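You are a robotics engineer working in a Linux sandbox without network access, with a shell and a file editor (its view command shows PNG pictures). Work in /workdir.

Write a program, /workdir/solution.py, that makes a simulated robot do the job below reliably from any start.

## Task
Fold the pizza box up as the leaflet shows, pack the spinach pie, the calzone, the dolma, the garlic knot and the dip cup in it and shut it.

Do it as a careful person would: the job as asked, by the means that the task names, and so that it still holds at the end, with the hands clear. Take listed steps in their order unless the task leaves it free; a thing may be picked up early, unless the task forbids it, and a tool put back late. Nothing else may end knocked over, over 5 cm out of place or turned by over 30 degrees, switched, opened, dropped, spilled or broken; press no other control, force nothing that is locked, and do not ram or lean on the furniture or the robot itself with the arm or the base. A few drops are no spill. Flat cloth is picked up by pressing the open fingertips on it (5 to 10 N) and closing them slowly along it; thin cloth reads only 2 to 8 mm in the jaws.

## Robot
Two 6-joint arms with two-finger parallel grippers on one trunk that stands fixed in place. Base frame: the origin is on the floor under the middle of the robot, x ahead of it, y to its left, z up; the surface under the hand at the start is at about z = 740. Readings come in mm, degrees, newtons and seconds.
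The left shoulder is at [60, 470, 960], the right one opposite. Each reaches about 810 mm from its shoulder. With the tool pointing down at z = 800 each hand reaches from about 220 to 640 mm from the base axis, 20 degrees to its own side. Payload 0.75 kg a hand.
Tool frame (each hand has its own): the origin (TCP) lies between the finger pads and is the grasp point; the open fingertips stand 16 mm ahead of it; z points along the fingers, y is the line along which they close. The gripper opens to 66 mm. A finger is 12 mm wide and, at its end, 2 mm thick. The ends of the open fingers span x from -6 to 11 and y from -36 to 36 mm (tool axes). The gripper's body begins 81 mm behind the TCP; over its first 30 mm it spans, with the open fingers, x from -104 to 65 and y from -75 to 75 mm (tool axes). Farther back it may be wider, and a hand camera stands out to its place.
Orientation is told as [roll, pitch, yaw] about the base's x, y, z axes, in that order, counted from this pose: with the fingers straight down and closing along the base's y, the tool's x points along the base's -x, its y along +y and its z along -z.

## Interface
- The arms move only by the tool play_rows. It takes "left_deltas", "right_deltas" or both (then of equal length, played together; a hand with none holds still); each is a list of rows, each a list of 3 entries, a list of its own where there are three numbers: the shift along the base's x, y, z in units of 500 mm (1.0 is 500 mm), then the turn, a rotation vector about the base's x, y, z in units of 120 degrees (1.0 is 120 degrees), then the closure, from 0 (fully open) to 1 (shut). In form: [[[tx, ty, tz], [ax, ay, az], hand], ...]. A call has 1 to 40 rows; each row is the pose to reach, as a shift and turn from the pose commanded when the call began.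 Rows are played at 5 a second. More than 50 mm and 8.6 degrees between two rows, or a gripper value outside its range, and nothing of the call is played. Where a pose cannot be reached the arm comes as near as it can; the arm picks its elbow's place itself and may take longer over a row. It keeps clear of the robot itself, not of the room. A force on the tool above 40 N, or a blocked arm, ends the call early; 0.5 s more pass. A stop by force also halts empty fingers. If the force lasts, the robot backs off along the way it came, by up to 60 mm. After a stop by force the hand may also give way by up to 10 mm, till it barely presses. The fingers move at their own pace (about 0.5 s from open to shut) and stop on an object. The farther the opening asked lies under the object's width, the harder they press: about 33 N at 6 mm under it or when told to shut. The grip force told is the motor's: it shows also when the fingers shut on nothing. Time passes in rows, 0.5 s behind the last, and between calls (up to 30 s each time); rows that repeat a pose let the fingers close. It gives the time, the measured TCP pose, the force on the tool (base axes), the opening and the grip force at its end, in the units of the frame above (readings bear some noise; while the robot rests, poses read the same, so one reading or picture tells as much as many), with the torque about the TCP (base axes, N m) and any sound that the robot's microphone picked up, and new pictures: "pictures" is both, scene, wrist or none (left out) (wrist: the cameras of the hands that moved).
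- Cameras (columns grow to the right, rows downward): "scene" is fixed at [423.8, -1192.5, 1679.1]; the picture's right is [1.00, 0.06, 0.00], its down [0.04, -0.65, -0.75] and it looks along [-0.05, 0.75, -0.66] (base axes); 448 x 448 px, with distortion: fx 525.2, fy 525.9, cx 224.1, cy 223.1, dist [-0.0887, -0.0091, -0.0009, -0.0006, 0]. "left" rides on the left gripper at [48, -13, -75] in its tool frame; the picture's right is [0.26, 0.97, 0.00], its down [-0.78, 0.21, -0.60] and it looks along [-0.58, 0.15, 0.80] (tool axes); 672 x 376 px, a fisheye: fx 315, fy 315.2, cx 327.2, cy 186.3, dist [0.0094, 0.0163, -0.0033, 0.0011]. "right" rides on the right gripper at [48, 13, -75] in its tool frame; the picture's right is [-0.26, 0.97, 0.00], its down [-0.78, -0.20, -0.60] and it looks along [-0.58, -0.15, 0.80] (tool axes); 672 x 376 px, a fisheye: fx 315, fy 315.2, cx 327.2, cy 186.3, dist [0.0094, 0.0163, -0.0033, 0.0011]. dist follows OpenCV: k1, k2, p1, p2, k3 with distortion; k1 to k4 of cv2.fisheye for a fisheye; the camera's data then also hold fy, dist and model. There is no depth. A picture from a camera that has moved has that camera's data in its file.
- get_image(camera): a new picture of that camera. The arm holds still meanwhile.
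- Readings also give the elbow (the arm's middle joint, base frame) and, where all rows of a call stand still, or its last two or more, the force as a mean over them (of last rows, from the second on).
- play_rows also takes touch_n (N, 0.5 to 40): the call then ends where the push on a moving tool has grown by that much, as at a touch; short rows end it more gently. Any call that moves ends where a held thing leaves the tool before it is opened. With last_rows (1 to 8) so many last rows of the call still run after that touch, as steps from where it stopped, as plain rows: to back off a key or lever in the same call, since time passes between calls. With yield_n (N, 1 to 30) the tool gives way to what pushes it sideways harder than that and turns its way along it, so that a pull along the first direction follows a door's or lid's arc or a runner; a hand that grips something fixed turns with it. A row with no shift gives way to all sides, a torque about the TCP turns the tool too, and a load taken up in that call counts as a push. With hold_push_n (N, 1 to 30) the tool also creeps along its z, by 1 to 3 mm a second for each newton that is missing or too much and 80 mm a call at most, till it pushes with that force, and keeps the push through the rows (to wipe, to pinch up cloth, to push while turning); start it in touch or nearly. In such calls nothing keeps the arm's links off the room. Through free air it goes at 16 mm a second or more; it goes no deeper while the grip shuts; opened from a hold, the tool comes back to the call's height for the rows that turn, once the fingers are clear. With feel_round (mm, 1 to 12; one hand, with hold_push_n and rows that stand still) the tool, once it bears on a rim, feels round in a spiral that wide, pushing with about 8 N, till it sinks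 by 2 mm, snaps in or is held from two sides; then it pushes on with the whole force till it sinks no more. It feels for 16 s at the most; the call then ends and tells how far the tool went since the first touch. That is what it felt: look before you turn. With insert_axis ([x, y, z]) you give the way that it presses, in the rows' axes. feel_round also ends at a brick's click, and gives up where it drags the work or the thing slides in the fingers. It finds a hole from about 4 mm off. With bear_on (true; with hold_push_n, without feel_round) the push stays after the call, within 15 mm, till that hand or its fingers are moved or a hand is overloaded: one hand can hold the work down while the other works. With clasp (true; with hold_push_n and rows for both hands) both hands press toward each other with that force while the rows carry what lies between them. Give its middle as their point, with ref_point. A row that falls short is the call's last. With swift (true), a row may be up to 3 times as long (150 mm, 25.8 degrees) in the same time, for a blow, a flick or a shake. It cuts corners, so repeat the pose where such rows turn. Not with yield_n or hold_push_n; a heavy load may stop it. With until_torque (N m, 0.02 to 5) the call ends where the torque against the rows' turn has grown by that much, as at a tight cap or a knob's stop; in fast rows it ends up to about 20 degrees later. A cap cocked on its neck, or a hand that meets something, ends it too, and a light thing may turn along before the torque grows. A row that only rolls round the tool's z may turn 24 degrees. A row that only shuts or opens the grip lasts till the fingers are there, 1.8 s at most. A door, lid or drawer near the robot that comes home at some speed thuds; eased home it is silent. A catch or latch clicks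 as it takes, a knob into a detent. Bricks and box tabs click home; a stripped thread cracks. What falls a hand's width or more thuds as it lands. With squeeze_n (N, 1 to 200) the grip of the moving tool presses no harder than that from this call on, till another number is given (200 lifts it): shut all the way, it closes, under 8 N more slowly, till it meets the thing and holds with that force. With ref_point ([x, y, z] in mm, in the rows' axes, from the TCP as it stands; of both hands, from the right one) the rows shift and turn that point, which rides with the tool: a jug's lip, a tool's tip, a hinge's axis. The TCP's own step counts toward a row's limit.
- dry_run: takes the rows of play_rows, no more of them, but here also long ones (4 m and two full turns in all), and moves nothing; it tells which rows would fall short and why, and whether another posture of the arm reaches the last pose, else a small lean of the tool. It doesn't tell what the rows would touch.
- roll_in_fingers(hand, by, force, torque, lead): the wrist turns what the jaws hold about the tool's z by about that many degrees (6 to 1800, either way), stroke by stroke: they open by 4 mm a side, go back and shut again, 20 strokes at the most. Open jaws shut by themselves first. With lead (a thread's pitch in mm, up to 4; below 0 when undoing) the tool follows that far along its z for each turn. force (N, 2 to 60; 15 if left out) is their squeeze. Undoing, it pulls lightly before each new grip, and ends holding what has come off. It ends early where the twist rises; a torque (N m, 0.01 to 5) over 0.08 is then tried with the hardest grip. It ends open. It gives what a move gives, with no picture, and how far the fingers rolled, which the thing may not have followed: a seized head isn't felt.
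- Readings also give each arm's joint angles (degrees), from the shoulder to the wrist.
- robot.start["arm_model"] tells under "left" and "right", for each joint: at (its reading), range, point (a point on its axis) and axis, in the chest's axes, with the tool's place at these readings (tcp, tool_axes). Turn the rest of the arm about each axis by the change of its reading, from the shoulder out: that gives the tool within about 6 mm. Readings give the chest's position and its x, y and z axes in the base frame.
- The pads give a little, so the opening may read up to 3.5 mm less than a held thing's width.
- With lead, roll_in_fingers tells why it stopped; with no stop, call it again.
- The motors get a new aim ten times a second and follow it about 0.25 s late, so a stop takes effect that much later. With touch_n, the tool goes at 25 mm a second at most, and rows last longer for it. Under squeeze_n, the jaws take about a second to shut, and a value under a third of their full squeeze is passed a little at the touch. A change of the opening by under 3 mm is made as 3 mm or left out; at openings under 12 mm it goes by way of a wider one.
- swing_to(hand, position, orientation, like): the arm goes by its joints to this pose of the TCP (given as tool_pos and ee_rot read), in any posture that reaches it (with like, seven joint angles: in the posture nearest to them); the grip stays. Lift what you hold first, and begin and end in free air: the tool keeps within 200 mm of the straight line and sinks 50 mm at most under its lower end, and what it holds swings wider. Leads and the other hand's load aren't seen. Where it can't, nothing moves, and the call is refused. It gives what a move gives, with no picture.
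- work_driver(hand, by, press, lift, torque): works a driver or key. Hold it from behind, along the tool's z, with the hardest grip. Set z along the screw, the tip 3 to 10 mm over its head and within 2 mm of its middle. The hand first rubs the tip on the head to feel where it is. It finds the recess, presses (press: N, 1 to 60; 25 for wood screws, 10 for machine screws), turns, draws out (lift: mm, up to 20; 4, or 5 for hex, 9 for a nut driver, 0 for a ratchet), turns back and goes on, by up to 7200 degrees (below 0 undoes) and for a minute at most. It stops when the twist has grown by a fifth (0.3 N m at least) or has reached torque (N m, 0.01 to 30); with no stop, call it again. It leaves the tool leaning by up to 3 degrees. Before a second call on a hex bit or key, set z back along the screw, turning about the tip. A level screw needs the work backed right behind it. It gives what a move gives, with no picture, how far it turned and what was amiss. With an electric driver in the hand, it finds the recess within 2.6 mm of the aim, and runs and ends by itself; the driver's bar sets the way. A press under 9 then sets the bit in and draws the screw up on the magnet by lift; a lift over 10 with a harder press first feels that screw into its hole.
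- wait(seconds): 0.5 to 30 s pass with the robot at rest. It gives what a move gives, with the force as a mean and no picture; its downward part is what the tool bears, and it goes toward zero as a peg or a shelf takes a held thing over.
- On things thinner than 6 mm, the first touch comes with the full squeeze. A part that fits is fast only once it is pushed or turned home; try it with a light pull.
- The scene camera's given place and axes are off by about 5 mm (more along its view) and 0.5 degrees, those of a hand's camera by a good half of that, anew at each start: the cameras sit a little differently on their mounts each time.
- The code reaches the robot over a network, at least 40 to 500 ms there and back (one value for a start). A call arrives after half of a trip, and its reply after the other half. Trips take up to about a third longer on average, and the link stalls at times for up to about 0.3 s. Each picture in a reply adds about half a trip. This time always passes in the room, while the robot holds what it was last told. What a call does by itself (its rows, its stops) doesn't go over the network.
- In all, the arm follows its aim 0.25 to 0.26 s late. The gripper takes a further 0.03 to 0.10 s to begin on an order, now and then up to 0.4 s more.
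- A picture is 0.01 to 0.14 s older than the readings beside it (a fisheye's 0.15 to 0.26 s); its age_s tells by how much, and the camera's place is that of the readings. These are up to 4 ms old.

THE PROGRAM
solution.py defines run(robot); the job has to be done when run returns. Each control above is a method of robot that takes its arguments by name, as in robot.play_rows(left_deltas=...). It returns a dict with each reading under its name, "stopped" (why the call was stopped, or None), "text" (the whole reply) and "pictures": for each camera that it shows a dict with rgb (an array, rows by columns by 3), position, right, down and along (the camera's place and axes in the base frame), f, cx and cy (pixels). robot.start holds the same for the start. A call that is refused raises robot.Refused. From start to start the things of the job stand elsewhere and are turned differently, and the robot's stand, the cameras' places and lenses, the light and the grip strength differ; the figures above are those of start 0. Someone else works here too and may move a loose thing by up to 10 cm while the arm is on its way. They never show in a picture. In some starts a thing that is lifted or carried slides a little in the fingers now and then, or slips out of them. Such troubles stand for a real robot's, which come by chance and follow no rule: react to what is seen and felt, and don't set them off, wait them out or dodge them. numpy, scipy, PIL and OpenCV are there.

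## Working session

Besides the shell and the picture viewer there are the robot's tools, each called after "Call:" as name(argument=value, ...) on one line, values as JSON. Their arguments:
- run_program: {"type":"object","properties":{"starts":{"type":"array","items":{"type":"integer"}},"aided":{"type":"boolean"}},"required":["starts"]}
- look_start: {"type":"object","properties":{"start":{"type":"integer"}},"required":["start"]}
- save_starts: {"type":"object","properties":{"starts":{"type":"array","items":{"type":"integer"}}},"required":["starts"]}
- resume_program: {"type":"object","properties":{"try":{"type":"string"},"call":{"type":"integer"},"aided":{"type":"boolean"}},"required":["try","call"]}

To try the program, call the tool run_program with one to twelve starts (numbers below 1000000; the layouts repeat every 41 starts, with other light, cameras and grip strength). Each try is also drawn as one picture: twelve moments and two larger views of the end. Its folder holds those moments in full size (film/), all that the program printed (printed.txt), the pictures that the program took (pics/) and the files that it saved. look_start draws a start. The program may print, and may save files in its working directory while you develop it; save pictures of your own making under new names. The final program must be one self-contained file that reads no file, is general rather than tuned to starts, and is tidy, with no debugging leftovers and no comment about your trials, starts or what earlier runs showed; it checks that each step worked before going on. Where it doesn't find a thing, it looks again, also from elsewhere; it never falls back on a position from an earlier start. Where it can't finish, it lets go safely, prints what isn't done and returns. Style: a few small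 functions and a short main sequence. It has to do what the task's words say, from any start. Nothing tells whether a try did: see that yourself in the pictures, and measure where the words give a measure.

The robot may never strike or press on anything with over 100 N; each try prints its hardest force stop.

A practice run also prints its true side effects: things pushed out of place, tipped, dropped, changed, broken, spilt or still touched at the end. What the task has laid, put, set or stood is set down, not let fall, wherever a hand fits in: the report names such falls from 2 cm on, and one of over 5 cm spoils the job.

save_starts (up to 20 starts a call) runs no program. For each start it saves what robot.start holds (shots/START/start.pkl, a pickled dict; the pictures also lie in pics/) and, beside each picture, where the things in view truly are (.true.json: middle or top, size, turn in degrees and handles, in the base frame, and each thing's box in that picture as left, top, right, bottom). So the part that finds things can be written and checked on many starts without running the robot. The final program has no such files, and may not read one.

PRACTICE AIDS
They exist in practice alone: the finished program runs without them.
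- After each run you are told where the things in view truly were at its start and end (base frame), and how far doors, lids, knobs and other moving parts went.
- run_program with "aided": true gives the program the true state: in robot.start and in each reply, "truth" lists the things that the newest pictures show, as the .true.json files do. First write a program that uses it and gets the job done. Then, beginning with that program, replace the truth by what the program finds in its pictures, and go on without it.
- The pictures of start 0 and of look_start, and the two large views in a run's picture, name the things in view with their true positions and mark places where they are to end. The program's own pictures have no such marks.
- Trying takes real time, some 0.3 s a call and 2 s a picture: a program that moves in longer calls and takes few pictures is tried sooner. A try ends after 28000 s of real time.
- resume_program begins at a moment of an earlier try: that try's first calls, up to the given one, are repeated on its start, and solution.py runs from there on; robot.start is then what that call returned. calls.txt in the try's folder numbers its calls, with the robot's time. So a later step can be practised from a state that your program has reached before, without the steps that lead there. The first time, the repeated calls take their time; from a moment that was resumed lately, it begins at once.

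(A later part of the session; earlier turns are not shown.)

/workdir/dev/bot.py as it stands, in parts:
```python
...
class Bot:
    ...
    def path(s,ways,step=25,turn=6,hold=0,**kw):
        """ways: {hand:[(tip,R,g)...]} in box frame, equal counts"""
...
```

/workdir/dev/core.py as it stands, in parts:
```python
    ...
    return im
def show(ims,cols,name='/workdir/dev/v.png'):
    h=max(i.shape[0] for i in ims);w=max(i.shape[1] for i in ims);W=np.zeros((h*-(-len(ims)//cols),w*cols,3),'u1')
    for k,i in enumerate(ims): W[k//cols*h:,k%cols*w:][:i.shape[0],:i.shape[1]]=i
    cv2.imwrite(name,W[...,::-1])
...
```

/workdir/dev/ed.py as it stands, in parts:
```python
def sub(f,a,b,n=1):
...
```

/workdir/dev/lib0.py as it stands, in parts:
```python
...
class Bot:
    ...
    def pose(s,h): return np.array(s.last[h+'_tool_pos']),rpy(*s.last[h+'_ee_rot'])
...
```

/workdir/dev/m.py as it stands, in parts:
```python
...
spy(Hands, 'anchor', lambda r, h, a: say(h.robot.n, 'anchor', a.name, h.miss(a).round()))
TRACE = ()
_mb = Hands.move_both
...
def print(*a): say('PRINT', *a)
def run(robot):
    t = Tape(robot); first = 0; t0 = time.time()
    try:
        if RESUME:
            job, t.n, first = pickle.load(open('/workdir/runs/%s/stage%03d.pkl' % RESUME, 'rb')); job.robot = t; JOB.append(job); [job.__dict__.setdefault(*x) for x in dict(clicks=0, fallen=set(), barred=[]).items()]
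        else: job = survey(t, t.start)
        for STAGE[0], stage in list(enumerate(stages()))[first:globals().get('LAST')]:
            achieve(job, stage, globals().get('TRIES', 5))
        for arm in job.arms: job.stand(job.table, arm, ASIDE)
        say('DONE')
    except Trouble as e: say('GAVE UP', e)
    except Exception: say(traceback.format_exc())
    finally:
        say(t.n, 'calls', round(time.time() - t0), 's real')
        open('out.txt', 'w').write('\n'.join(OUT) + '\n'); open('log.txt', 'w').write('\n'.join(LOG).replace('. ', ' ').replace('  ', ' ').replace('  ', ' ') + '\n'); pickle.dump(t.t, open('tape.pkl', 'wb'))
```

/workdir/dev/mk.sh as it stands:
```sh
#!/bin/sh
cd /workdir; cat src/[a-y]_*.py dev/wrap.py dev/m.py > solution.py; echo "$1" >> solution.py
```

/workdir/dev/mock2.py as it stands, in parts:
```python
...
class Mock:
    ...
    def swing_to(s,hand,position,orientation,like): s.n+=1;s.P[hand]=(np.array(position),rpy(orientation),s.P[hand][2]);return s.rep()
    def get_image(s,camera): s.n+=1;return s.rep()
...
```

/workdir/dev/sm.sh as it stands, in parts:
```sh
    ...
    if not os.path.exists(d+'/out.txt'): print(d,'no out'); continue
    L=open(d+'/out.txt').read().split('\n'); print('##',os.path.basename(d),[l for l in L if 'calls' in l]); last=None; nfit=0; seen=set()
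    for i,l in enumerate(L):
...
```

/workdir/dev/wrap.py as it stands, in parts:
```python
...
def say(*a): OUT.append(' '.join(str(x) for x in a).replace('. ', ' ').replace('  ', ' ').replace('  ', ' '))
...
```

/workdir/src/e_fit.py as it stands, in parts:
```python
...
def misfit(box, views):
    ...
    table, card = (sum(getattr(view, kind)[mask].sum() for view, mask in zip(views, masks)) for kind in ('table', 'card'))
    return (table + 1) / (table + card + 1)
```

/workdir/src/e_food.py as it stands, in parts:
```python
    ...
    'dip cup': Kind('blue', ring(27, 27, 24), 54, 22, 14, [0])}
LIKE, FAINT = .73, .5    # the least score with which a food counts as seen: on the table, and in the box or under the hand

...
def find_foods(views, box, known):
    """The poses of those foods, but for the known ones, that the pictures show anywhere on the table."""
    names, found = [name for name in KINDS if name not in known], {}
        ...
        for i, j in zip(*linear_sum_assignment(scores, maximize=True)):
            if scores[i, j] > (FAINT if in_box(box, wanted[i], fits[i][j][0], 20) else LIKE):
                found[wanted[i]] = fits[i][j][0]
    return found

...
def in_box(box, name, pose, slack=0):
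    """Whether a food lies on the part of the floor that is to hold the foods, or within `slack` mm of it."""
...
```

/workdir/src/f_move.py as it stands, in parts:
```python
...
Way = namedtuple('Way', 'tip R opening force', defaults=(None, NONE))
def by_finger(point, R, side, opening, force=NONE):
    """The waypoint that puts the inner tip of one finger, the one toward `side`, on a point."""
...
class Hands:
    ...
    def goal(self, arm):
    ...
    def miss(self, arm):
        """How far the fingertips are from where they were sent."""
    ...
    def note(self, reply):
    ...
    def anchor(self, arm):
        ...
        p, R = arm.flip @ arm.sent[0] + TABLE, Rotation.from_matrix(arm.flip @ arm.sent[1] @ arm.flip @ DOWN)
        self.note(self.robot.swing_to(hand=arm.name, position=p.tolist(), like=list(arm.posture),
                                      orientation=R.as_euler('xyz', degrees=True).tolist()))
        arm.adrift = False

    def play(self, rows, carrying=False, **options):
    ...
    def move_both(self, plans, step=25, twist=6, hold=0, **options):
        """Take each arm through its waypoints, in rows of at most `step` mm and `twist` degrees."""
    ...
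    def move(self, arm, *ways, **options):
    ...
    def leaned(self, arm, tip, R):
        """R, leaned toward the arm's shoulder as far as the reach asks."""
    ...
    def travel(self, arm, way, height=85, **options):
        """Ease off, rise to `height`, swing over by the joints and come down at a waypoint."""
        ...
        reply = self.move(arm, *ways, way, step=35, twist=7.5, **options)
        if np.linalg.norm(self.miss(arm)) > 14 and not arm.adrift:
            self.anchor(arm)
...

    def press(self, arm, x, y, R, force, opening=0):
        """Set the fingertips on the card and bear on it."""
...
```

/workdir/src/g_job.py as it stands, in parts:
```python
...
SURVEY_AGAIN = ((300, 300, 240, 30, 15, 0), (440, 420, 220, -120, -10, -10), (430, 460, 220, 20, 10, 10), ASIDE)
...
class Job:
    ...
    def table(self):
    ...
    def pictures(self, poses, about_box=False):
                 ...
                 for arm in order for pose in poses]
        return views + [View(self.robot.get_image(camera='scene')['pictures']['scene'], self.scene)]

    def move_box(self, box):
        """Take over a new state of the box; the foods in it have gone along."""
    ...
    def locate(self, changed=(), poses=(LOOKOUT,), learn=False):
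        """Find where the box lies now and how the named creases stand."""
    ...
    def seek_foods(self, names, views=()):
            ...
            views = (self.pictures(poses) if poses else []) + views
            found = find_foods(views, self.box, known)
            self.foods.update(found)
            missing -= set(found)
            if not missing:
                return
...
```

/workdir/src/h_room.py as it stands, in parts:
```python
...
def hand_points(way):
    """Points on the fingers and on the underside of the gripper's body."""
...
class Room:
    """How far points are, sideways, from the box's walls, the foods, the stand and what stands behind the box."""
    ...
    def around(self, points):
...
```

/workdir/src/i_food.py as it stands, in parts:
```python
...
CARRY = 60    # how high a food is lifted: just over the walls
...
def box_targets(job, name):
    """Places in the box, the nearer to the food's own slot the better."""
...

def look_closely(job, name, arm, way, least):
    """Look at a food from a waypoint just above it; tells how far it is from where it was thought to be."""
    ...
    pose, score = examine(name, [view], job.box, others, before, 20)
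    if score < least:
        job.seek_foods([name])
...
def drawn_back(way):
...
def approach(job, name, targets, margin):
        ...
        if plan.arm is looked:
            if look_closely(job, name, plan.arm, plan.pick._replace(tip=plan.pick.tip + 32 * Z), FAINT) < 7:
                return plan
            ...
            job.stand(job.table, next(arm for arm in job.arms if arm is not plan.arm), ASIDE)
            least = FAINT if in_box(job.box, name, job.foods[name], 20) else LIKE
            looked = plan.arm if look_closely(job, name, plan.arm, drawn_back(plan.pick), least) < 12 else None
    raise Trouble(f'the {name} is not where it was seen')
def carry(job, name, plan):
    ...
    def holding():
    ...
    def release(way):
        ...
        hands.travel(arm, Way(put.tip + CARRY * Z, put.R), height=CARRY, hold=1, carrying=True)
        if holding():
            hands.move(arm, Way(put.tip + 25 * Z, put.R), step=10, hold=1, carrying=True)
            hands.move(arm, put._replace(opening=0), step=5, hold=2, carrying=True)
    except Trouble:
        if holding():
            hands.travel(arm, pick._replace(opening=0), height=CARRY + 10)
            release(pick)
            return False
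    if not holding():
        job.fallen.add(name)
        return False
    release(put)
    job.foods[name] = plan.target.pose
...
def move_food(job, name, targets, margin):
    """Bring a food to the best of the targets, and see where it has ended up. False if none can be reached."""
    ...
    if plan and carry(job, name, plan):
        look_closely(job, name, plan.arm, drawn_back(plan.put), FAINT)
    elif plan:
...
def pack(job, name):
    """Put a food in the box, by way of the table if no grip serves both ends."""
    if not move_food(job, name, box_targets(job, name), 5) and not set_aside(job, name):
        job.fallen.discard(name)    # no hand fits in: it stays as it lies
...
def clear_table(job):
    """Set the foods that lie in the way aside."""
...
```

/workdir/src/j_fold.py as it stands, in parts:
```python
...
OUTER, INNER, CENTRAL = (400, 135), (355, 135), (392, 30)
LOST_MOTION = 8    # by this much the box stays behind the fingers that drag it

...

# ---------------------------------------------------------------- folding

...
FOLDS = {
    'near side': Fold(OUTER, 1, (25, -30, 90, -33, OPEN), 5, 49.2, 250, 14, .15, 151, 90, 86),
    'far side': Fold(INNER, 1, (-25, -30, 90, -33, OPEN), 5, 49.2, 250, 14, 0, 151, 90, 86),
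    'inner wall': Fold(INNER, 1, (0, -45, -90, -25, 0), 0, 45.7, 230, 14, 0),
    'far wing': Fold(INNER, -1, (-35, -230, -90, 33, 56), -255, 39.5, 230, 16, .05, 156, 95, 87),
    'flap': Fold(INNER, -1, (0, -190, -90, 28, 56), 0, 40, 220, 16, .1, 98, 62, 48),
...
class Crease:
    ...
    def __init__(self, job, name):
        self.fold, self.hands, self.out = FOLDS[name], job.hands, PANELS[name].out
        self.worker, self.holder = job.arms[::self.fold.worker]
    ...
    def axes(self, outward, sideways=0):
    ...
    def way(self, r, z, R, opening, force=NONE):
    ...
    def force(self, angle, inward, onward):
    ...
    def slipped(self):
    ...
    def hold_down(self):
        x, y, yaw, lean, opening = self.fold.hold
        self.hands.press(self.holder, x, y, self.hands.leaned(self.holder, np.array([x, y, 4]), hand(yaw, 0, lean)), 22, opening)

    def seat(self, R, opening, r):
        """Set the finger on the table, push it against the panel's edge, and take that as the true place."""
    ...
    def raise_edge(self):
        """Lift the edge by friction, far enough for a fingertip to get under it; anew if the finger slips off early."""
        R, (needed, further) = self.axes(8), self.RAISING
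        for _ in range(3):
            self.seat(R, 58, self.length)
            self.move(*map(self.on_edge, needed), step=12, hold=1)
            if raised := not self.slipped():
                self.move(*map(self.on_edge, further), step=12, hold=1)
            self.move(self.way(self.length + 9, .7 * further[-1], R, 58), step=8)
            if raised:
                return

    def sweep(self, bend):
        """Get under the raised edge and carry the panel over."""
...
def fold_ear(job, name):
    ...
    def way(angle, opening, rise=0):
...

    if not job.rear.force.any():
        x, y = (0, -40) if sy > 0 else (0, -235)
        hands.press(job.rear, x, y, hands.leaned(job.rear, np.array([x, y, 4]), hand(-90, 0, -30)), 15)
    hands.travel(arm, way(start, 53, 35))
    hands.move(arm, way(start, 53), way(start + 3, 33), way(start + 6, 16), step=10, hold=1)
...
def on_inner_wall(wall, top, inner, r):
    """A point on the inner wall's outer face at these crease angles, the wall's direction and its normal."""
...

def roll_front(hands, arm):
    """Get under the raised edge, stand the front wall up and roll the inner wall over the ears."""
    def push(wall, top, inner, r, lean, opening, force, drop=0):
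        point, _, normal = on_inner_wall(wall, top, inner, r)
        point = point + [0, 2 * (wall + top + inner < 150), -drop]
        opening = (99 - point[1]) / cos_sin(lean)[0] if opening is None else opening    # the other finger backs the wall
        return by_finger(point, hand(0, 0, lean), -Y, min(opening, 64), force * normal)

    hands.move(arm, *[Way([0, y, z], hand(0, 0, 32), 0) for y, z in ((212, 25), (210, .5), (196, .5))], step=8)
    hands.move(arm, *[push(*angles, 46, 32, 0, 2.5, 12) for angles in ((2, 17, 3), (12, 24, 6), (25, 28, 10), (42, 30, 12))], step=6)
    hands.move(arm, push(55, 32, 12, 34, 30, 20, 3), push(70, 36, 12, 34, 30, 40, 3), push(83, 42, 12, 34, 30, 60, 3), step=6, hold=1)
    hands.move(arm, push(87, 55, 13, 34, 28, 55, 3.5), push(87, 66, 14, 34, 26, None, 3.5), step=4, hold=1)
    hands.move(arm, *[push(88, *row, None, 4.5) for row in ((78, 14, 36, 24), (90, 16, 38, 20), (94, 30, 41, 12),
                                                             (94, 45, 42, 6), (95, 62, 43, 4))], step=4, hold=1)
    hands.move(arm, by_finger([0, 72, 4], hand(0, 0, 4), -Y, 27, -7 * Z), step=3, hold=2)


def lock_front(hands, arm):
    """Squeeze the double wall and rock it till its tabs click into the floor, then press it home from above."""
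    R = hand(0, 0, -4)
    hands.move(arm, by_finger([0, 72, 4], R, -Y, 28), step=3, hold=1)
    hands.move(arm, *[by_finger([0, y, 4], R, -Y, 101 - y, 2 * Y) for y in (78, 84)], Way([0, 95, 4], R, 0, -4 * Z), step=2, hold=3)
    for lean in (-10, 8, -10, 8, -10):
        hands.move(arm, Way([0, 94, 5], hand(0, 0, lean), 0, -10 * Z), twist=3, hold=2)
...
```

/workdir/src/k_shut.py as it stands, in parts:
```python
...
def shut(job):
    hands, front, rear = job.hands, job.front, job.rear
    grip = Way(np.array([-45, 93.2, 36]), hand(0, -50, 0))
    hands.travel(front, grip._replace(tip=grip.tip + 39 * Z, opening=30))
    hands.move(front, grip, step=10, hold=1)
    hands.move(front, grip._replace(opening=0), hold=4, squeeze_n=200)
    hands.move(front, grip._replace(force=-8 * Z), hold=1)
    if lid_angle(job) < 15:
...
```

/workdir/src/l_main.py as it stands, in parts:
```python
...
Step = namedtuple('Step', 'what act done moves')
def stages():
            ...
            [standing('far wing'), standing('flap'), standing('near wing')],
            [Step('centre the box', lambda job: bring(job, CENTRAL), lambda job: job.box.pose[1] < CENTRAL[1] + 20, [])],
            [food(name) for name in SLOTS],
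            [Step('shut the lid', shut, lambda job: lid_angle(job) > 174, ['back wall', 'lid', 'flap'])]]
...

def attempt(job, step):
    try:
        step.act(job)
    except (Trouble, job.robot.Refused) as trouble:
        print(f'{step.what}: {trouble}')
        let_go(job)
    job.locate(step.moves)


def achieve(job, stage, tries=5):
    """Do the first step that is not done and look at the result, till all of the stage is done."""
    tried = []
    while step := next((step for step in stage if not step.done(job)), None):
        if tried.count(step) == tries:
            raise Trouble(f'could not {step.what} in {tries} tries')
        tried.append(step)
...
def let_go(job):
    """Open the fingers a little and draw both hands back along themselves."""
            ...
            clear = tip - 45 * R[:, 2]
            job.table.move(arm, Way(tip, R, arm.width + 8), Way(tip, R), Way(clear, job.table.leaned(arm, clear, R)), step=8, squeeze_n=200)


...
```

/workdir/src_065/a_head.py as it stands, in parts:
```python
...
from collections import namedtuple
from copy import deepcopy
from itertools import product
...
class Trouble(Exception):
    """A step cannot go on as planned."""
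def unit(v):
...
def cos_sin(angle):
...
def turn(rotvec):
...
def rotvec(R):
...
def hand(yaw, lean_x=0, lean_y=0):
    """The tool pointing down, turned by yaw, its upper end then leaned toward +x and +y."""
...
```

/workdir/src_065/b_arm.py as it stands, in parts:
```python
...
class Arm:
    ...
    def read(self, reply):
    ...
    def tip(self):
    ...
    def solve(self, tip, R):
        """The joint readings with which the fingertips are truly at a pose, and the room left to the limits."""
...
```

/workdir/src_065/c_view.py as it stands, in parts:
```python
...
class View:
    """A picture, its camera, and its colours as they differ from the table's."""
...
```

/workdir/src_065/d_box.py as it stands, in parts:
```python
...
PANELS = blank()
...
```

View /workdir/runs/068_start7/both.png

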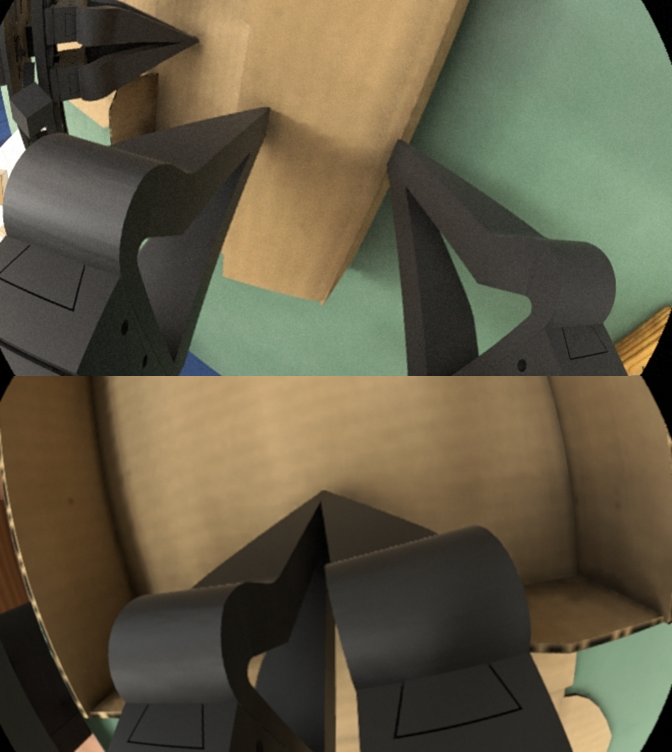

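```bash
cd /workdir; cat dev/dry.py; cat > /tmp/e.py <<'P'
import sys; sys.path.insert(0,'/workdir/dev')
from ed import sub
sub('f_move','''        self.note(self.robot.swing_to(hand=arm.name, position=p.tolist(), like=list(arm.posture),
                                      orientation=R.as_euler('xyz', degrees=True).tolist()))
        arm.adrift = False
''','''        with suppress(self.robot.Refused):    # then it is tried again at the next halt
            self.note(self.robot.swing_to(hand=arm.name, position=p.tolist(), like=list(arm.posture),
                                          orientation=R.as_euler('xyz', degrees=True).tolist()))
            arm.adrift = False
''')
sub('a_head','from copy','from contextlib import suppress\nfrom copy')
sub('f_move','''        if np.linalg.norm(self.miss(arm)) > 14 and not arm.adrift:''','''        if (arm.adrift or np.linalg.norm(self.miss(arm)) > 14) and 'out of reach' not in reply['text']:''')
s=open('/workdir/src/f_move.py').read()
s=s[:s.index('    def press(self')].rstrip()+'\n\n\n'
open('/workdir/src/f_move.py','w').write(s)
sub('e_fit','return (table + 1) / (table + card + 1)','return table / (table + card + 100)')
sub('g_job','''        return views + [View(self.robot.get_image(camera='scene')['pictures']['scene'], self.scene)]
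''','''        return views + [self.scene_view()]

    def scene_view(self):
        return View(self.robot.get_image(camera='scene')['pictures']['scene'], self.scene)

    def confirm_box(self):
        if misfit(self.box, [self.scene_view()]) > .04:
            raise Trouble('the box has been moved')
''')
sub('g_job','''            found = find_foods(views, self.box, known)
            self.foods.update(found)
            missing -= set(found)
''','''            for name, (pose, score) in find_foods(views, self.box, known).items():
                hard_to_see = name in self.fallen or poses is SURVEY_AGAIN or in_box(self.box, name, pose, 20)
                if score > (FAINT if name in missing and hard_to_see else LIKE):
                    self.foods[name] = pose
                    missing.discard(name)
''')
sub('e_food','''            if scores[i, j] > (FAINT if in_box(box, wanted[i], fits[i][j][0], 20) else LIKE):
                found[wanted[i]] = fits[i][j][0]
''','''            found[wanted[i]] = fits[i][j]
''')
sub('e_food','''"""The poses of those foods, but for the known ones, that the pictures show anywhere on the table."""''','''"""For each food but the known ones, its likeliest pose anywhere on the table, and how well that fits."""''')
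sub('e_food','''# the least score with which a food counts as seen: on the table, and in the box or under the hand''','''# the scores from which a food counts as seen: anywhere, and where it is expected or hard to see''')
# foods
sub('i_food','def look_closely(job, name, arm, way, least):','def look_closely(job, name, arm, way):')
sub('i_food','if score < least:','if score < FAINT:')
sub('i_food','plan.pick.tip + 32 * Z), FAINT)','plan.pick.tip + 32 * Z))')
sub('i_food','''            least = FAINT if in_box(job.box, name, job.foods[name], 20) else LIKE
''','')
sub('i_food','drawn_back(plan.pick), least)','drawn_back(plan.pick))')
sub('i_food','drawn_back(plan.put), FAINT)','drawn_back(plan.put))')
sub('i_food','''        if holding():
            hands.move(arm, Way(put.tip + 25 * Z, put.R), step=10, hold=1, carrying=True)
            hands.move(arm, put._replace(opening=0), step=5, hold=2, carrying=True)
    except Trouble:
        if holding():
            hands.travel(arm, pick._replace(opening=0), height=CARRY + 10)
            release(pick)
            return False
    if not holding():
        job.fallen.add(name)
        return False
''','''        for rise, step in ((25, 10), (0, 5)):
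            job.confirm_box()
            hands.move(arm, Way(put.tip + rise * Z, put.R), step=step, hold=2, carrying=True)
    except Trouble:
        if holding():
            hands.travel(arm, Way(pick.tip + 15 * Z, pick.R), height=CARRY + 10)
            hands.move(arm, Way(pick.tip, pick.R), step=5, hold=2)
            release(pick)
            raise
    if not holding():
        hands.move(arm, hands.goal(arm)._replace(opening=put.opening), squeeze_n=200)
        job.fallen.add(name)
        return False
''')
sub('i_food','''    if not move_food(job, name, box_targets(job, name), 5) and''','''    bring(job, CENTRAL, ROUGHLY)
    if not move_food(job, name, box_targets(job, name), 5) and''')
# sliding
s=open('/workdir/src/j_fold.py').read()
a=s.index('LOST_MOTION ='); b=s.index('# ---------------------------------------------------------------- folding')
s=s[:a]+'''CLOSELY, ROUGHLY = (7, 15, 2.5), (14, 20, 6)    # how near to such a place will do, in x, y and yaw
LOST_MOTION = 8    # by this much the box stays behind the fingers that drag it


def come_down(job, hands, arm, way):
    """Travel to a waypoint at the box, making sure from above that the box is still there."""
    high = np.array([*way.tip[:2], 80])
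    hands.travel(arm, Way(high, hands.leaned(arm, high, way.R), way.opening))
    job.confirm_box()
    hands.move(arm, way)


def press(job, hands, arm, x, y, R, force, opening=0):
    """Set the fingertips on the card and bear on it."""
    R = hands.leaned(arm, np.array([x, y, 4]), R)
    come_down(job, hands, arm, Way([x, y, 20], R, opening))
    hands.move(arm, Way([x, y, 9], R), Way([x, y, 4], R, None, -force * Z), step=5, hold=2)
    job.confirm_box()


def pinch_wall(job, hands, arm, grip):
    """Take hold of the finished front wall."""
    come_down(job, hands, arm, Way(grip.tip + 30 * Z, grip.R, 30))
    job.confirm_box()
    hands.move(arm, Way(grip.tip, grip.R), step=10, hold=1)
    hands.move(arm, Way(grip.tip, grip.R, 0), hold=4, squeeze_n=200)
    if not 5 < arm.width < 16:
        raise Trouble('the front wall is not between the fingers')


def riding(pose, point):
    """Where a point of the box is when that lies at a pose."""
    return np.array([*pose[:2], 0]) + turn(pose[2] * Z) @ point


def drag_by_card(job, arm, poses, ys):
    """Bear on the flat card at the handiest spot; gives the waypoints that slide it through the poses, and let go."""
    hands, room, R, options = job.table, Room(job), hand(-90 * arm.side, 0, 10 * arm.side), []
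    for x, y in product((0, 35, -35, 70, -70), ys):
        tips = [riding(pose, [x, y, 4]) for pose in poses]
        tips.append(tips[-1] + unit(tips[-1] - tips[0]) * min(LOST_MOTION, np.linalg.norm(tips[-1] - tips[0])))
        ways = [Way(tip, hands.leaned(arm, tip, R), 0) for tip in tips]
        lean = max(np.linalg.norm(rotvec(way.R @ R.T)) for way in ways)
        cramped = max(20 - room.around(hand_points(ways[0])), 0)
        options.append((lean + abs(x) / 10 + abs(y - ys[0]) / 10 + 3 * cramped, ways))
    ways = min(options, key=lambda option: option[0])[1]
    press(job, hands, arm, *ways[0].tip[:2], ways[0].R, 10)
    slide = [b._replace(force=3.5 * unit(b.tip - a.tip) - 10 * Z) for a, b in zip(ways, ways[1:])]
    return slide, [ways[-1]._replace(force=-2 * Z)] * 3 + [Way(ways[-1].tip + 25 * Z, ways[-1].R)]


def drag_by_wall(job, arm, poses):
    """The same with a grip on the front wall, for when foods lie on the floor."""
    for lean in (0, -10, 10, -20, -30, -40):
        ways = [Way(riding(pose, [0, 93.2, 36]), turn(pose[2] * Z) @ hand(0, lean), 0) for pose in poses]
        if all(arm.solve(way.tip + 30 * Z, way.R)[1] > 2 for way in ways):
            break
    pinch_wall(job, job.table, arm, ways[0])
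    slide = [b._replace(force=2 * unit(b.tip - a.tip) - 2 * Z) for a, b in zip(ways, ways[1:])]
    return slide + slide[-1:], [ways[-1]._replace(opening=20)] * 3 + [Way(ways[-1].tip + 30 * Z, ways[-1].R)]


def drag(job, place):
    """Slide the box to a place and square it, with one hand at its front and one on its lid."""
    poses = np.linspace(job.box.pose, [*place, 0], 9)
    laden = any(in_box(job.box, name, pose, 15) for name, pose in job.foods.items())
    front = drag_by_wall(job, job.front, poses) if laden else drag_by_card(job, job.front, poses, (50, 20, 75))
    rear = drag_by_card(job, job.rear, poses, (-230, -270, -300))
    moved = deepcopy(job.box)
    moved.pose = poses[-1]
    job.move_box(moved)
    job.table.move_both({job.front: front[0], job.rear: rear[0]}, step=8, hold=2)
    job.table.move_both({job.front: front[1], job.rear: rear[1]})


def bring(job, place, near=CLOSELY):
    """Have the box lie square at a place, with nothing in the way."""
    for _ in range(4):
        clear_table(job)
        if (abs(job.box.pose - [*place, 0]) < near).all():
            return
        drag(job, place)
        job.locate()


'''+s[b:]
open('/workdir/src/j_fold.py','w').write(s)
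sub('j_fold','''        self.fold, self.hands, self.out = FOLDS[name], job.hands, PANELS[name].out''','''        self.job, self.hands, self.fold, self.out = job, job.hands, FOLDS[name], PANELS[name].out''')
sub('j_fold','''        self.hands.press(self.holder, x, y, self.hands.leaned(self.holder, np.array([x, y, 4]), hand(yaw, 0, lean)), 22, opening)''','''        press(self.job, self.hands, self.holder, x, y, hand(yaw, 0, lean), 22, opening)''')
sub('j_fold','''        R, (needed, further) = self.axes(8), self.RAISING
        for _ in range(3):
            self.seat(R, 58, self.length)
            self.move(*map(self.on_edge, needed), step=12, hold=1)
            if raised := not self.slipped():
                self.move(*map(self.on_edge, further), step=12, hold=1)
            self.move(self.way(self.length + 9, .7 * further[-1], R, 58), step=8)
            if raised:
                return
''','''        for _ in range(3):
            self.seat(self.axes(8), 58, self.length)
            for angles in self.RAISING:
                if held := not self.slipped():
                    self.move(*map(self.on_edge, angles), step=12, hold=1)
            self.move(self.way(self.length + 9, .7 * angles[-1], self.axes(8), 58), step=8)
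            if held:
                return
        raise Trouble('the finger slips off the edge')
''')
sub('j_fold','''    if not job.rear.force.any():
        x, y = (0, -40) if sy > 0 else (0, -235)
        hands.press(job.rear, x, y, hands.leaned(job.rear, np.array([x, y, 4]), hand(-90, 0, -30)), 15)
''','''    press(job, hands, job.rear, 0, -40 if sy > 0 else -235, hand(-90, 0, -30), 15)
''')
s=open('/workdir/src/j_fold.py').read()
a=s.index('def roll_front'); b=s.index('def lock_front')
s=s[:a]+'''def roll_front(hands, arm):
    """Get under the raised edge, stand the front wall up and roll the inner wall over the ears."""
    def push(wall, top, inner, r, lean, force, opening=0, behind=None, drop=0):
        """One finger on the inner wall, r from its crease; the other may back the front wall at y = `behind`."""
        point, _, normal = on_inner_wall(wall, top, inner, r)
        point = point + [0, 2 * (wall + top + inner < 150), -drop]
        if behind:
            opening = min((behind - point[1]) / cos_sin(lean)[0], 64)
        return by_finger(point, hand(0, 0, lean), -Y, opening, force * normal)

    hands.move(arm, *[Way([0, y, z], hand(0, 0, 32), 0) for y, z in ((212, 25), (210, .5), (196, .5))], step=8)
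    hands.move(arm, *[push(*angles, 46, 32, 2.5, drop=12) for angles in ((2, 17, 3), (12, 24, 6), (25, 28, 10), (42, 30, 12))],
               step=6)
    hands.move(arm, push(55, 32, 12, 34, 30, 3, 20), push(70, 36, 12, 34, 30, 3, 40), push(83, 42, 12, 34, 30, 3, 60),
               step=6, hold=1)
    hands.move(arm, push(87, 55, 13, 34, 28, 3.5, 57), push(87, 66, 14, 34, 26, 3.5, behind=109),
               push(88, 78, 14, 36, 24, 4.5, behind=104), step=4, hold=1)
    hands.move(arm, *[push(88, *row, 4.5, behind=99) for row in ((90, 16, 38, 20), (94, 30, 41, 12), (94, 45, 42, 6),
                                                                 (95, 62, 43, 4))], step=4, hold=1)
    hands.move(arm, by_finger([0, 72, 4], hand(0, 0, 4), -Y, 27, -7 * Z), step=3, hold=2)


'''+s[b:]
open('/workdir/src/j_fold.py','w').write(s)
sub('k_shut','''    hands, front, rear = job.hands, job.front, job.rear
    grip = Way(np.array([-45, 93.2, 36]), hand(0, -50, 0))
    hands.travel(front, grip._replace(tip=grip.tip + 39 * Z, opening=30))
    hands.move(front, grip, step=10, hold=1)
    hands.move(front, grip._replace(opening=0), hold=4, squeeze_n=200)
''','''    bring(job, CENTRAL, ROUGHLY)
    hands, front, rear = job.hands, job.front, job.rear
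    grip = Way(np.array([-45, 93.2, 36]), hand(0, -50, 0))
    pinch_wall(job, hands, front, grip)
''')
sub('l_main','''            [Step('centre the box', lambda job: bring(job, CENTRAL), lambda job: job.box.pose[1] < CENTRAL[1] + 20, [])],
''','')
s=open('/workdir/src/l_main.py').read()
a=s.index('def attempt'); b=s.index('def achieve')
s=s[:a]+'''def attempt(job, step):
    """Do a step and look at what has come of it."""
    try:
        step.act(job)
    except Trouble as trouble:
        print(f'{step.what}: {trouble}')
        let_go(job)
    try:
        job.locate(step.moves)
    except Trouble:
        let_go(job)
        job.locate(step.moves)


'''+s[b:]
s=s.replace('''            job.table.move(arm, Way(tip, R, arm.width + 8), Way(tip, R), Way(clear, job.table.leaned(arm, clear, R)), step=8, squeeze_n=200)
''','''            with suppress(Trouble):
                job.table.move(arm, Way(tip, R, arm.width + 8), Way(tip, R), Way(clear, job.table.leaned(arm, clear, R)),
                               step=8, squeeze_n=200)
''')
open('/workdir/src/l_main.py','w').write(s)
sub('dev/m.py',"TRACE = ()","""_mf = misfit
def misfit(box, views):
    r = _mf(box, views)
    if len(views) == 1: MF.append(round(r, 3))
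    return r
MF = []
TRACE = ()""")
sub('dev/m.py',"say(t.n, 'calls',","say('MF', len(MF), *sorted(MF)[-4:]); say(t.n, 'calls',")
sub('dev/sm.sh',"if 'calls' in l]","if 'calls' in l or l[:2]=='MF']")
P
python3 /tmp/e.py; sh dev/mk.sh ""; grep -n "hands.press\|\.press(" src/*.py; for d in runs/067_start{12,19,4,5}; do n=$(grep 'shut the lid' $d/out.txt | head -1 | cut -d' ' -f1); awk -v n=$n '$1==n+3' $d/log.txt; done
```

```text
from mock2 import *
import mock2,os
from maps import truth
def dry(k,quiet=False):
    m=Mock(k,quiet);T=list(truth(k).values());mir=1 if abs(truthbox(T).pose[2])<90 else -1
    job=Job(m,m.start,mir);job.box=truthbox(T,mir);job.box.angle=dict.fromkeys(CREASES,0.);job.foods=truefoods(T,job.box,mir)
    for n in('garlic knot','dip cup'):
        if n in job.foods: job.foods[n][2]=0
    if len(job.foods)<5: print(k,'only',list(job.foods));return
    job.ground=(MAP[...,0]>230)&(abs(MAP[...,1])<600)&~((MAP[...,0]>600)&(mir*MAP[...,1]<100)&(mir*MAP[...,1]>-330))&(MAP[...,0]<850)
    G=Job.fit_box.__globals__;G['View']=lambda *a:None;Job.fit_box=lambda *a,**k:True
    G['examine']=lambda name,v,b,spot,r:(spot,1)
    c0=G.setdefault('carry0',G['carry']);log=[]
    def carry(job,name,plan):
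        m.w=KINDS[name].width;r=c0(job,name,plan);m.w=2.3;log.append(f"{name[:4]}:{'FK'[plan.arm.side<0]}{np.degrees(np.arccos(-plan.pick.R[2,2])):.0f}/{plan.cost:.0f}"+('' if r else '!'));return r
    G['carry']=carry;job.pictures(SURVEY);t=time.time()
    for i,s in enumerate(sum(stages(),[])):
        m.tag=f'{k} {s.what}'
        try: achieve(job,[s],2)
        except Trouble as e: print(m.tag,'GAVE UP',e);break
    print(k,m.n,'calls',round(m.t),'s',round(time.time()-t),'cpu',*log)
if __name__=='__main__':
    for k in sys.argv[1:]: dry(int(k))
373 F [-45 93 36.] e[-0.5 -0 -0.7] F[0 0 0.] w8.4 
441 F [-45 93 36.] e[-0.4 -0.2 -0.2] F[0 0 0.] w8.6 
445 F [-45 93 36.] e[-0.8 -0.1 0 ] F[0 0 0.] w8.5 
394 F [-45 93 36.] e[-0.4 -0.7 0.7] F[0 0 0.] w8.6 
```

```bash
cd /workdir; ls; wc -l src/*.py; cat dev/mk.sh; cat dev/sm.sh
```

```text
dev
pics
runs
shots
solution.py
src
src_065
start0
   51 src/a_head.py
  108 src/b_arm.py
   69 src/c_view.py
   85 src/d_box.py
  158 src/e_fit.py
  113 src/e_food.py
  151 src/f_move.py
  145 src/g_job.py
   43 src/h_room.py
  197 src/i_food.py
  329 src/j_fold.py
   93 src/k_shut.py
   79 src/l_main.py
   12 src/z_run.py
 1633 total
#!/bin/sh
cd /workdir; cat src/[a-y]_*.py dev/wrap.py dev/m.py > solution.py; echo "$1" >> solution.py
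#!/bin/sh
# short summary of a batch: only the unusual lines
python3 - "$@" <<'P'
import glob,re,sys,os
for d in sorted(glob.glob('/workdir/runs/%s_*'%sys.argv[1]),key=lambda d:int(d.split('start')[-1])):
    if not os.path.exists(d+'/out.txt'): print(d,'no out'); continue
    L=open(d+'/out.txt').read().split('\n'); print('##',os.path.basename(d),[l for l in L if 'calls' in l or l[:2]=='MF']); last=None; nfit=0; seen=set()
    for i,l in enumerate(L):
        if ' == ' in l:
            w=l.split('== ')[1]
            if w in seen: print('  ',L[i-1][:130]); print('  AGAIN',l)
            seen.add(w); last=l; nfit=0
        elif re.search('SLIP|STOP|SHORT|PRINT|GAVE|NOFIT|CARRYFAIL|Error|File',l): print('  ',l[:150],'<',(last or '')[:34])
        elif ' seek ' in l and last: print('  ',L[i-1][:90],'->',l[:90])
        elif ' fit ' in l:
            nfit+=1
            if nfit==5: print('   many fits',last,l[:60])
P
```

```bash
cd /workdir; cat src/a_head.py src/b_arm.py src/c_view.py src/d_box.py
```

```text
"""Fold a pizza box from its flat blank, pack five things in it and shut it.

Units are mm, degrees and newtons. All is planned in the table frame: the base frame raised to the table top
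and, where the blank's front points to the right, mirrored, so that the front always lies toward +y. The
"front" arm stands on that side, the "rear" arm on the lid's. The box frame has its origin in the middle of the
box's floor, x toward the side that is far from the robot and y toward the front wall.
"""
import re
from collections import namedtuple
from contextlib import suppress
from copy import deepcopy
from itertools import product

import cv2
import numpy as np
from scipy.optimize import linear_sum_assignment
from scipy.spatial.transform import Rotation

X, Y, Z = np.eye(3)
NONE = np.zeros(3)
TABLE = 740 * Z
DOWN = np.diag([-1., 1, -1])    # the tool's axes with the fingers down, closing along y
TIP = np.array([2.5, 0, 16])    # the middle between the fingertips, in the tool frame
OPEN = 66


class Trouble(Exception):
    """A step cannot go on as planned."""


def unit(v):
    return v / (np.linalg.norm(v, axis=-1, keepdims=True) + 1e-12)


def cos_sin(angle):
    return np.cos(np.radians(angle)), np.sin(np.radians(angle))


def turn(rotvec):
    return cv2.Rodrigues(np.radians(rotvec, dtype=float))[0]


def rotvec(R):
    return Rotation.from_matrix(R).as_rotvec(degrees=True)


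def hand(yaw, lean_x=0, lean_y=0):
    """The tool pointing down, turned by yaw, its upper end then leaned toward +x and +y."""
    return turn([-lean_y, lean_x, 0]) @ turn(yaw * Z) @ DOWN


# ---------------------------------------------------------------- arms

UPPER_ARM, FOREARM, WRIST_TO_TCP = np.array([59.5, 0, 300]), 300, 199.7
GIVE = np.array([.8, .2, .28, .7, .35, 1.])    # how far each joint gives, degrees per N m


class Arm:
    """One arm: its kinematics, where its readings are off, and how it trails its commands."""

    # Errors of the readings: joint zeros, shift of the base, joint flex under weight, camera's shift and turn.
    SPREAD = np.array([3] * 6 + [7] * 3 + [.001, .3, .5, .5, .5, .001] + [4] * 3 + [.3] * 3)

    def __init__(self, side, mirror, reply):
        self.side, self.name = side, 'left' if side * mirror > 0 else 'right'
        self.flip = np.diag([1., mirror, 1])
        self.shoulder = np.array([60., 470 * side, 220])
        self.error = np.zeros(len(self.SPREAD))
        self.read(reply)
        self.opening = min(self.width, OPEN)
        self.halt()

    def read(self, reply):
        R = Rotation.from_euler('xyz', reply[self.name + '_ee_rot'], degrees=True).as_matrix() @ DOWN
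        self.told = self.flip @ (reply[self.name + '_tool_pos'] - TABLE), self.flip @ R @ self.flip
        self.q = self.joints(*self.told)[0]
        self.width, self.posture = reply[self.name + '_width'], reply[self.name + '_joint angles']

    def halt(self):
        """Go on from where the arm has got to. Its command is then only guessed, till it is anchored."""
        self.goal, self.force, self.q_goal, self.heading = self.tip(), NONE, self.q, np.zeros(6)
        self.sent, self.adrift = self.chain(self.q - self.sag(self.q))[:2], True

    def joints(self, tcp, R):
        """The joint angles for a pose, and how far inside its limits the arm stays (negative: outside)."""
        w = tcp - WRIST_TO_TCP * R[:, 2] - self.shoulder
        upper, crook = np.linalg.norm(UPPER_ARM), np.arctan2(UPPER_ARM[0], UPPER_ARM[2])
        bend = np.arccos(np.clip((w @ w - upper ** 2 - FOREARM ** 2) / (2 * upper * FOREARM), -1, 1))
        lift = np.arctan2(np.hypot(*w[:2]), w[2]) - np.arctan2(FOREARM * np.sin(bend), upper + FOREARM * np.cos(bend))
        q = np.degrees([np.arctan2(w[1], w[0]), lift - crook, bend + crook])
        W = (turn(q[0] * Z) @ turn((q[1] + q[2]) * Y)).T @ R
        q = np.r_[q, np.degrees([np.arctan2(W[1, 2], W[0, 2]), np.arccos(W[2, 2]), np.arctan2(W[2, 1], -W[2, 0])])]
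        return q, min(upper + FOREARM - 6 - np.linalg.norm(w), 69.5 - q[1], 125 - q[4], q[4] - 8, 172 - abs(q[5]))

    def chain(self, q):
        """The tool's pose at these joint angles, each joint's axis, and a point on that axis."""
        p, R, axes, points = self.shoulder, np.eye(3), [], []
        for angle, axis, link in zip(q, (Z, Y, Y, Z, Y, Z), (NONE, UPPER_ARM, FOREARM * Z, NONE, NONE, NONE)):
            axes.append(R @ axis)
            points.append(p)
            R = R @ turn(angle * axis)
            p = p + R @ link
        return p + WRIST_TO_TCP * R[:, 2], R, np.array(axes), np.array(points)

    def weight(self, q):
        """The torque (N m) that the links' weight puts on each joint."""
        _, R, axes, points = self.chain(q)
        middles = np.array([(points[1] + points[2]) / 2, (points[2] + points[3]) / 2, points[3] + 100 * R[:, 2]])
        borne = np.triu(np.tile([7.85, 6.87, 8.83], (3, 1)))[[0, 0, 1, 2, 2, 2]]
        lever = (borne @ middles - borne.sum(1, keepdims=True) * points) / 1000
        return lever[:, 0] * axes[:, 1] - lever[:, 1] * axes[:, 0]

    def sag(self, q):
        return self.weight(q) * [0, .11, .23, .1, .22, 0] + [0, .2, -.2, 0, -.08, 0]

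    def true_pose(self, q, error):
        p, R = self.chain(q + error[:6] + error[9:15] * self.weight(q))[:2]
        return p + error[6:9], R

    def tip(self):
        p, R = self.true_pose(self.q, self.error)
        return p + R @ TIP, R

    def solve(self, tip, R):
        """The joint readings with which the fingertips are truly at a pose, and the room left to the limits."""
        q = self.joints(tip - R @ TIP - self.error[6:9], R)[0] - self.error[:6]
        q = q - self.error[9:15] * self.weight(q)
        room = self.joints(tip - R @ TIP - self.error[6:9], R)[1]
        return q, min(room, 69.5 - q[1], 125 - q[4], 172 - abs(q[5]))

    def aim(self, tip, R, force):
        """The command that, against sag and friction, brings the fingertips to a pose and pushes there."""
        q, room = self.solve(tip, R)
        if room < 0:
            raise Trouble(f'the {self.name} arm does not reach {tip.round()}')
        self.heading, self.q_goal = np.clip(self.heading + (q - self.q_goal) / .08, -1, 1), q
        friction = self.weight(q) * [0, .07, .11, 0, 0, 0] + [.1, .25, .03, .15, .17, .15]
        axes, points = self.chain(q)[2:]
        push = np.cross(axes, tip - points) @ force / 1000
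        return self.chain(q + GIVE * push - self.sag(q) + friction * self.heading)[:2]

    def camera(self, view, error):
        p, R = self.true_pose(view.q, error)
        return p + R @ (view.mount[0] + error[15:18]), R @ turn(error[18:]) @ view.mount[1]


class Tripod:
    """What carries the scene camera."""

    SPREAD = np.array([7] * 3 + [.6] * 3)
    name, q, told = 'scene', None, (NONE, np.eye(3))

    def __init__(self, mirror):
        self.flip, self.error = np.diag([1., mirror, 1]), np.zeros(6)

    def camera(self, view, error):
        return view.mount[0] + error[:3], turn(error[3:]) @ view.mount[1]


# ---------------------------------------------------------------- pictures

def sample(image, uv):
    """The image's values at pixel positions of any shape; 0 outside it."""
    grid = np.float32(uv).reshape(len(uv), -1, 2)
    values = cv2.remap(np.float32(image), grid, None, cv2.INTER_LINEAR)
    return values.reshape(uv.shape[:-1] + image.shape[2:])


class View:
    """A picture, its camera, and its colours as they differ from the table's."""

    def __init__(self, picture, carrier):
        self.picture, self.carrier, self.q = picture, carrier, carrier.q
        p, R = carrier.told
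        axes = carrier.flip @ np.array([picture['right'], picture['down'], picture['along']]).T
        self.mount = R.T @ (carrier.flip @ (picture['position'] - TABLE) - p), R.T @ axes
        self.slip = np.zeros(6)    # what the carrier's errors leave unexplained in this one picture
        self.place()
        self.classify()

    def classify(self):
        rgb = cv2.GaussianBlur(np.float32(self.picture['rgb']), (0, 0), .7) + 4
        greenish = (rgb[..., 1] > 1.1 * rgb[..., 0]) & (rgb[..., 1] > .95 * rgb[..., 2]) & (rgb[..., 1] > 60)
        rgb /= np.median(rgb[greenish], axis=0) if greenish.any() else 128
        red, green, blue = np.moveaxis(rgb, 2, 0)
        warm, blue, light = np.log(red / green), np.log(blue / green), np.log(green)
        self.redness = red - green
        self.table = (abs(warm) < .12) & (abs(blue) < .11) & (light > -1)
        self.card = (warm > .22) & (blue < -.02) & (light > -.9)
        yellow = -blue - warm / 3
        self.food = {'dough': (yellow > .07 - .2 * np.minimum(light, 0)) & (warm > .22) & (light > -.5),
                     'blue': (blue > .3) & (warm < .1),
                     'leaf': (yellow > .11) & (warm < .26) & (light < -.22) & (light > -1.3)}

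    def place(self):
        p, axes = self.carrier.camera(self, self.carrier.error)
        self.eye, self.axes = p + self.slip[:3], turn(self.slip[3:]) @ axes

    def pixels(self, seen):
        """The pixels of points given in the camera's axes."""
        c, k = self.picture, self.picture['dist']
        x, y, z = np.moveaxis(seen, -1, 0)
        if c['model'] == 'fisheye':
            r = np.hypot(x, y) + 1e-9
            angle = np.arctan2(r, z)
            scale = angle * np.polyval([*k[3::-1], 1], angle ** 2) / r
            x, y = x * scale, y * scale
        else:
            x, y = x / z, y / z
            r2 = np.minimum(x * x + y * y, 1)
            scale = np.polyval([k[4], k[1], k[0], 1], r2) + 2 * (k[2] * y + k[3] * x)
            x, y = x * scale + k[3] * r2, y * scale + k[2] * r2
        return np.stack([c['f'] * x + c['cx'], c['fy'] * y + c['cy']], -1)

    def project(self, points):
        return self.pixels((points - self.eye) @ self.axes)

    def cover(self, polygons):
        """The pixels that these polygons cover."""
        mask = np.zeros(self.table.shape, np.uint8)
        for polygon in polygons:
            cv2.fillPoly(mask, [np.int32(self.project(polygon) * 8)], 1, shift=3)
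        return mask

    def votes(self):
        return np.float32(self.card) - self.table


# ---------------------------------------------------------------- the box

Panel = namedtuple('Panel', 'parent hinge out rim along')


def panel(parent, out, corners):
    """A panel of the flat blank. Its first corner lies on its crease; `out` points away from that."""
    corners = np.array([(x, y, 1.5) for x, y in corners])
    rim, along = [], []
    for a, b in zip(corners, np.roll(corners, -1, 0)):
        count = int(np.linalg.norm(b - a) / 6) + 1
        rim += list(np.linspace(a, b, count, endpoint=False))
        along += [NONE] + [unit(b - a)] * (count - 1)
    return Panel(parent, corners[0], out, np.array(rim), np.array(along))


def blank():
    def across(*half):
        return half + tuple((-x, y) for x, y in half[::-1])

    panels = {
        'floor': panel(None, X, across((91.5, -96.7), (91.5, 96.6))),
        'front wall': panel('floor', Y, across((91.5, 96.6), (91.5, 145.5))),
        'wall top': panel('front wall', Y, across((87.6, 145.5), (87.6, 152.3))),
        'inner wall': panel('wall top', Y, across((87.6, 152.3), (87.6, 198), (67, 198), (64, 201), (34, 201), (31, 198))),
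        'back wall': panel('floor', -Y, across((91.5, -96.7), (91.5, -145.7))),
        'lid': panel('back wall', -Y, across((87, -145.7), (87, -328.5))),
        'flap': panel('lid', -Y, across((84.3, -328.5), (74.3, -368.5)))}
    for s, name in ((1, 'far'), (-1, 'near')):
        for part, parent, out, corners in (
                ('side', 'floor', s * X, ((91.5, -93.3), (140.7, -93.3), (140.7, 93.3), (91.5, 93.3))),
                ('front ear', name + ' side', Y, ((94, 93.3), (138.7, 93.3), (138.7, 136.5), (127.5, 151.6), (94, 151.6))),
                ('back ear', name + ' side', -Y, ((94, -93.3), (138.7, -93.3), (138.7, -133.5), (127.5, -148.6), (94, -148.6))),
                ('wing', 'lid', s * X, ((87, -147), (99.5, -156), (111.5, -168.3), (120.8, -183), (126.6, -198),
                                        (126.6, -304), (87, -323.5)))):
            panels[f'{name} {part}'] = panel(parent, out, [(s * x, y) for x, y in corners])
    return panels


PANELS = blank()
CREASES = list(PANELS)[1:]


class Box:
    """Where the box lies and how far each crease is folded."""

    def __init__(self, x=0., y=0., yaw=0.):
        self.pose = np.array([x, y, yaw], float)
        self.angle = dict.fromkeys(CREASES, 0.)

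    def frame(self):
        return np.array([*self.pose[:2], 0]), turn(self.pose[2] * Z)

    def placed(self, frame=None):
        """For each panel, the shift and turn that take it from the flat blank to where it is now."""
        moves = {'floor': frame or self.frame()}
        for name in CREASES:
            part = PANELS[name]
            shift, R = moves[part.parent]
            fold = turn(self.angle[name] * np.cross(part.out, Z))
            moves[name] = shift + R @ (part.hinge - fold @ part.hinge), R @ fold
        return moves

    def faces(self, frame=None):
        return [shift + (PANELS[name].rim + half * Z) @ R.T
                for name, (shift, R) in self.placed(frame).items() for half in (-1.5, 1.5)]

    def height(self):
        return max(49, *(face[:, 2].max() for face in self.faces()))

    def rims(self):
        """Points on the panels' rims: place, direction, panel's normal, and motion per degree of each crease."""
        moves, rows = self.placed(), []
        for name, (shift, R) in moves.items():
            points = shift + PANELS[name].rim @ R.T
            motion, carrier = np.zeros((len(points), len(CREASES), 3)), name
            while carrier != 'floor':
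                part, (origin, Q) = PANELS[carrier], moves[carrier]
                axis = np.radians(Q @ np.cross(part.out, Z))
                motion[:, CREASES.index(carrier)] = np.cross(axis, points - origin - Q @ part.hinge)
                carrier = part.parent
            rows.append((points, PANELS[name].along @ R.T, np.tile(R[:, 2], (len(points), 1)), motion))
        return [np.concatenate(column) for column in zip(*rows)]
```

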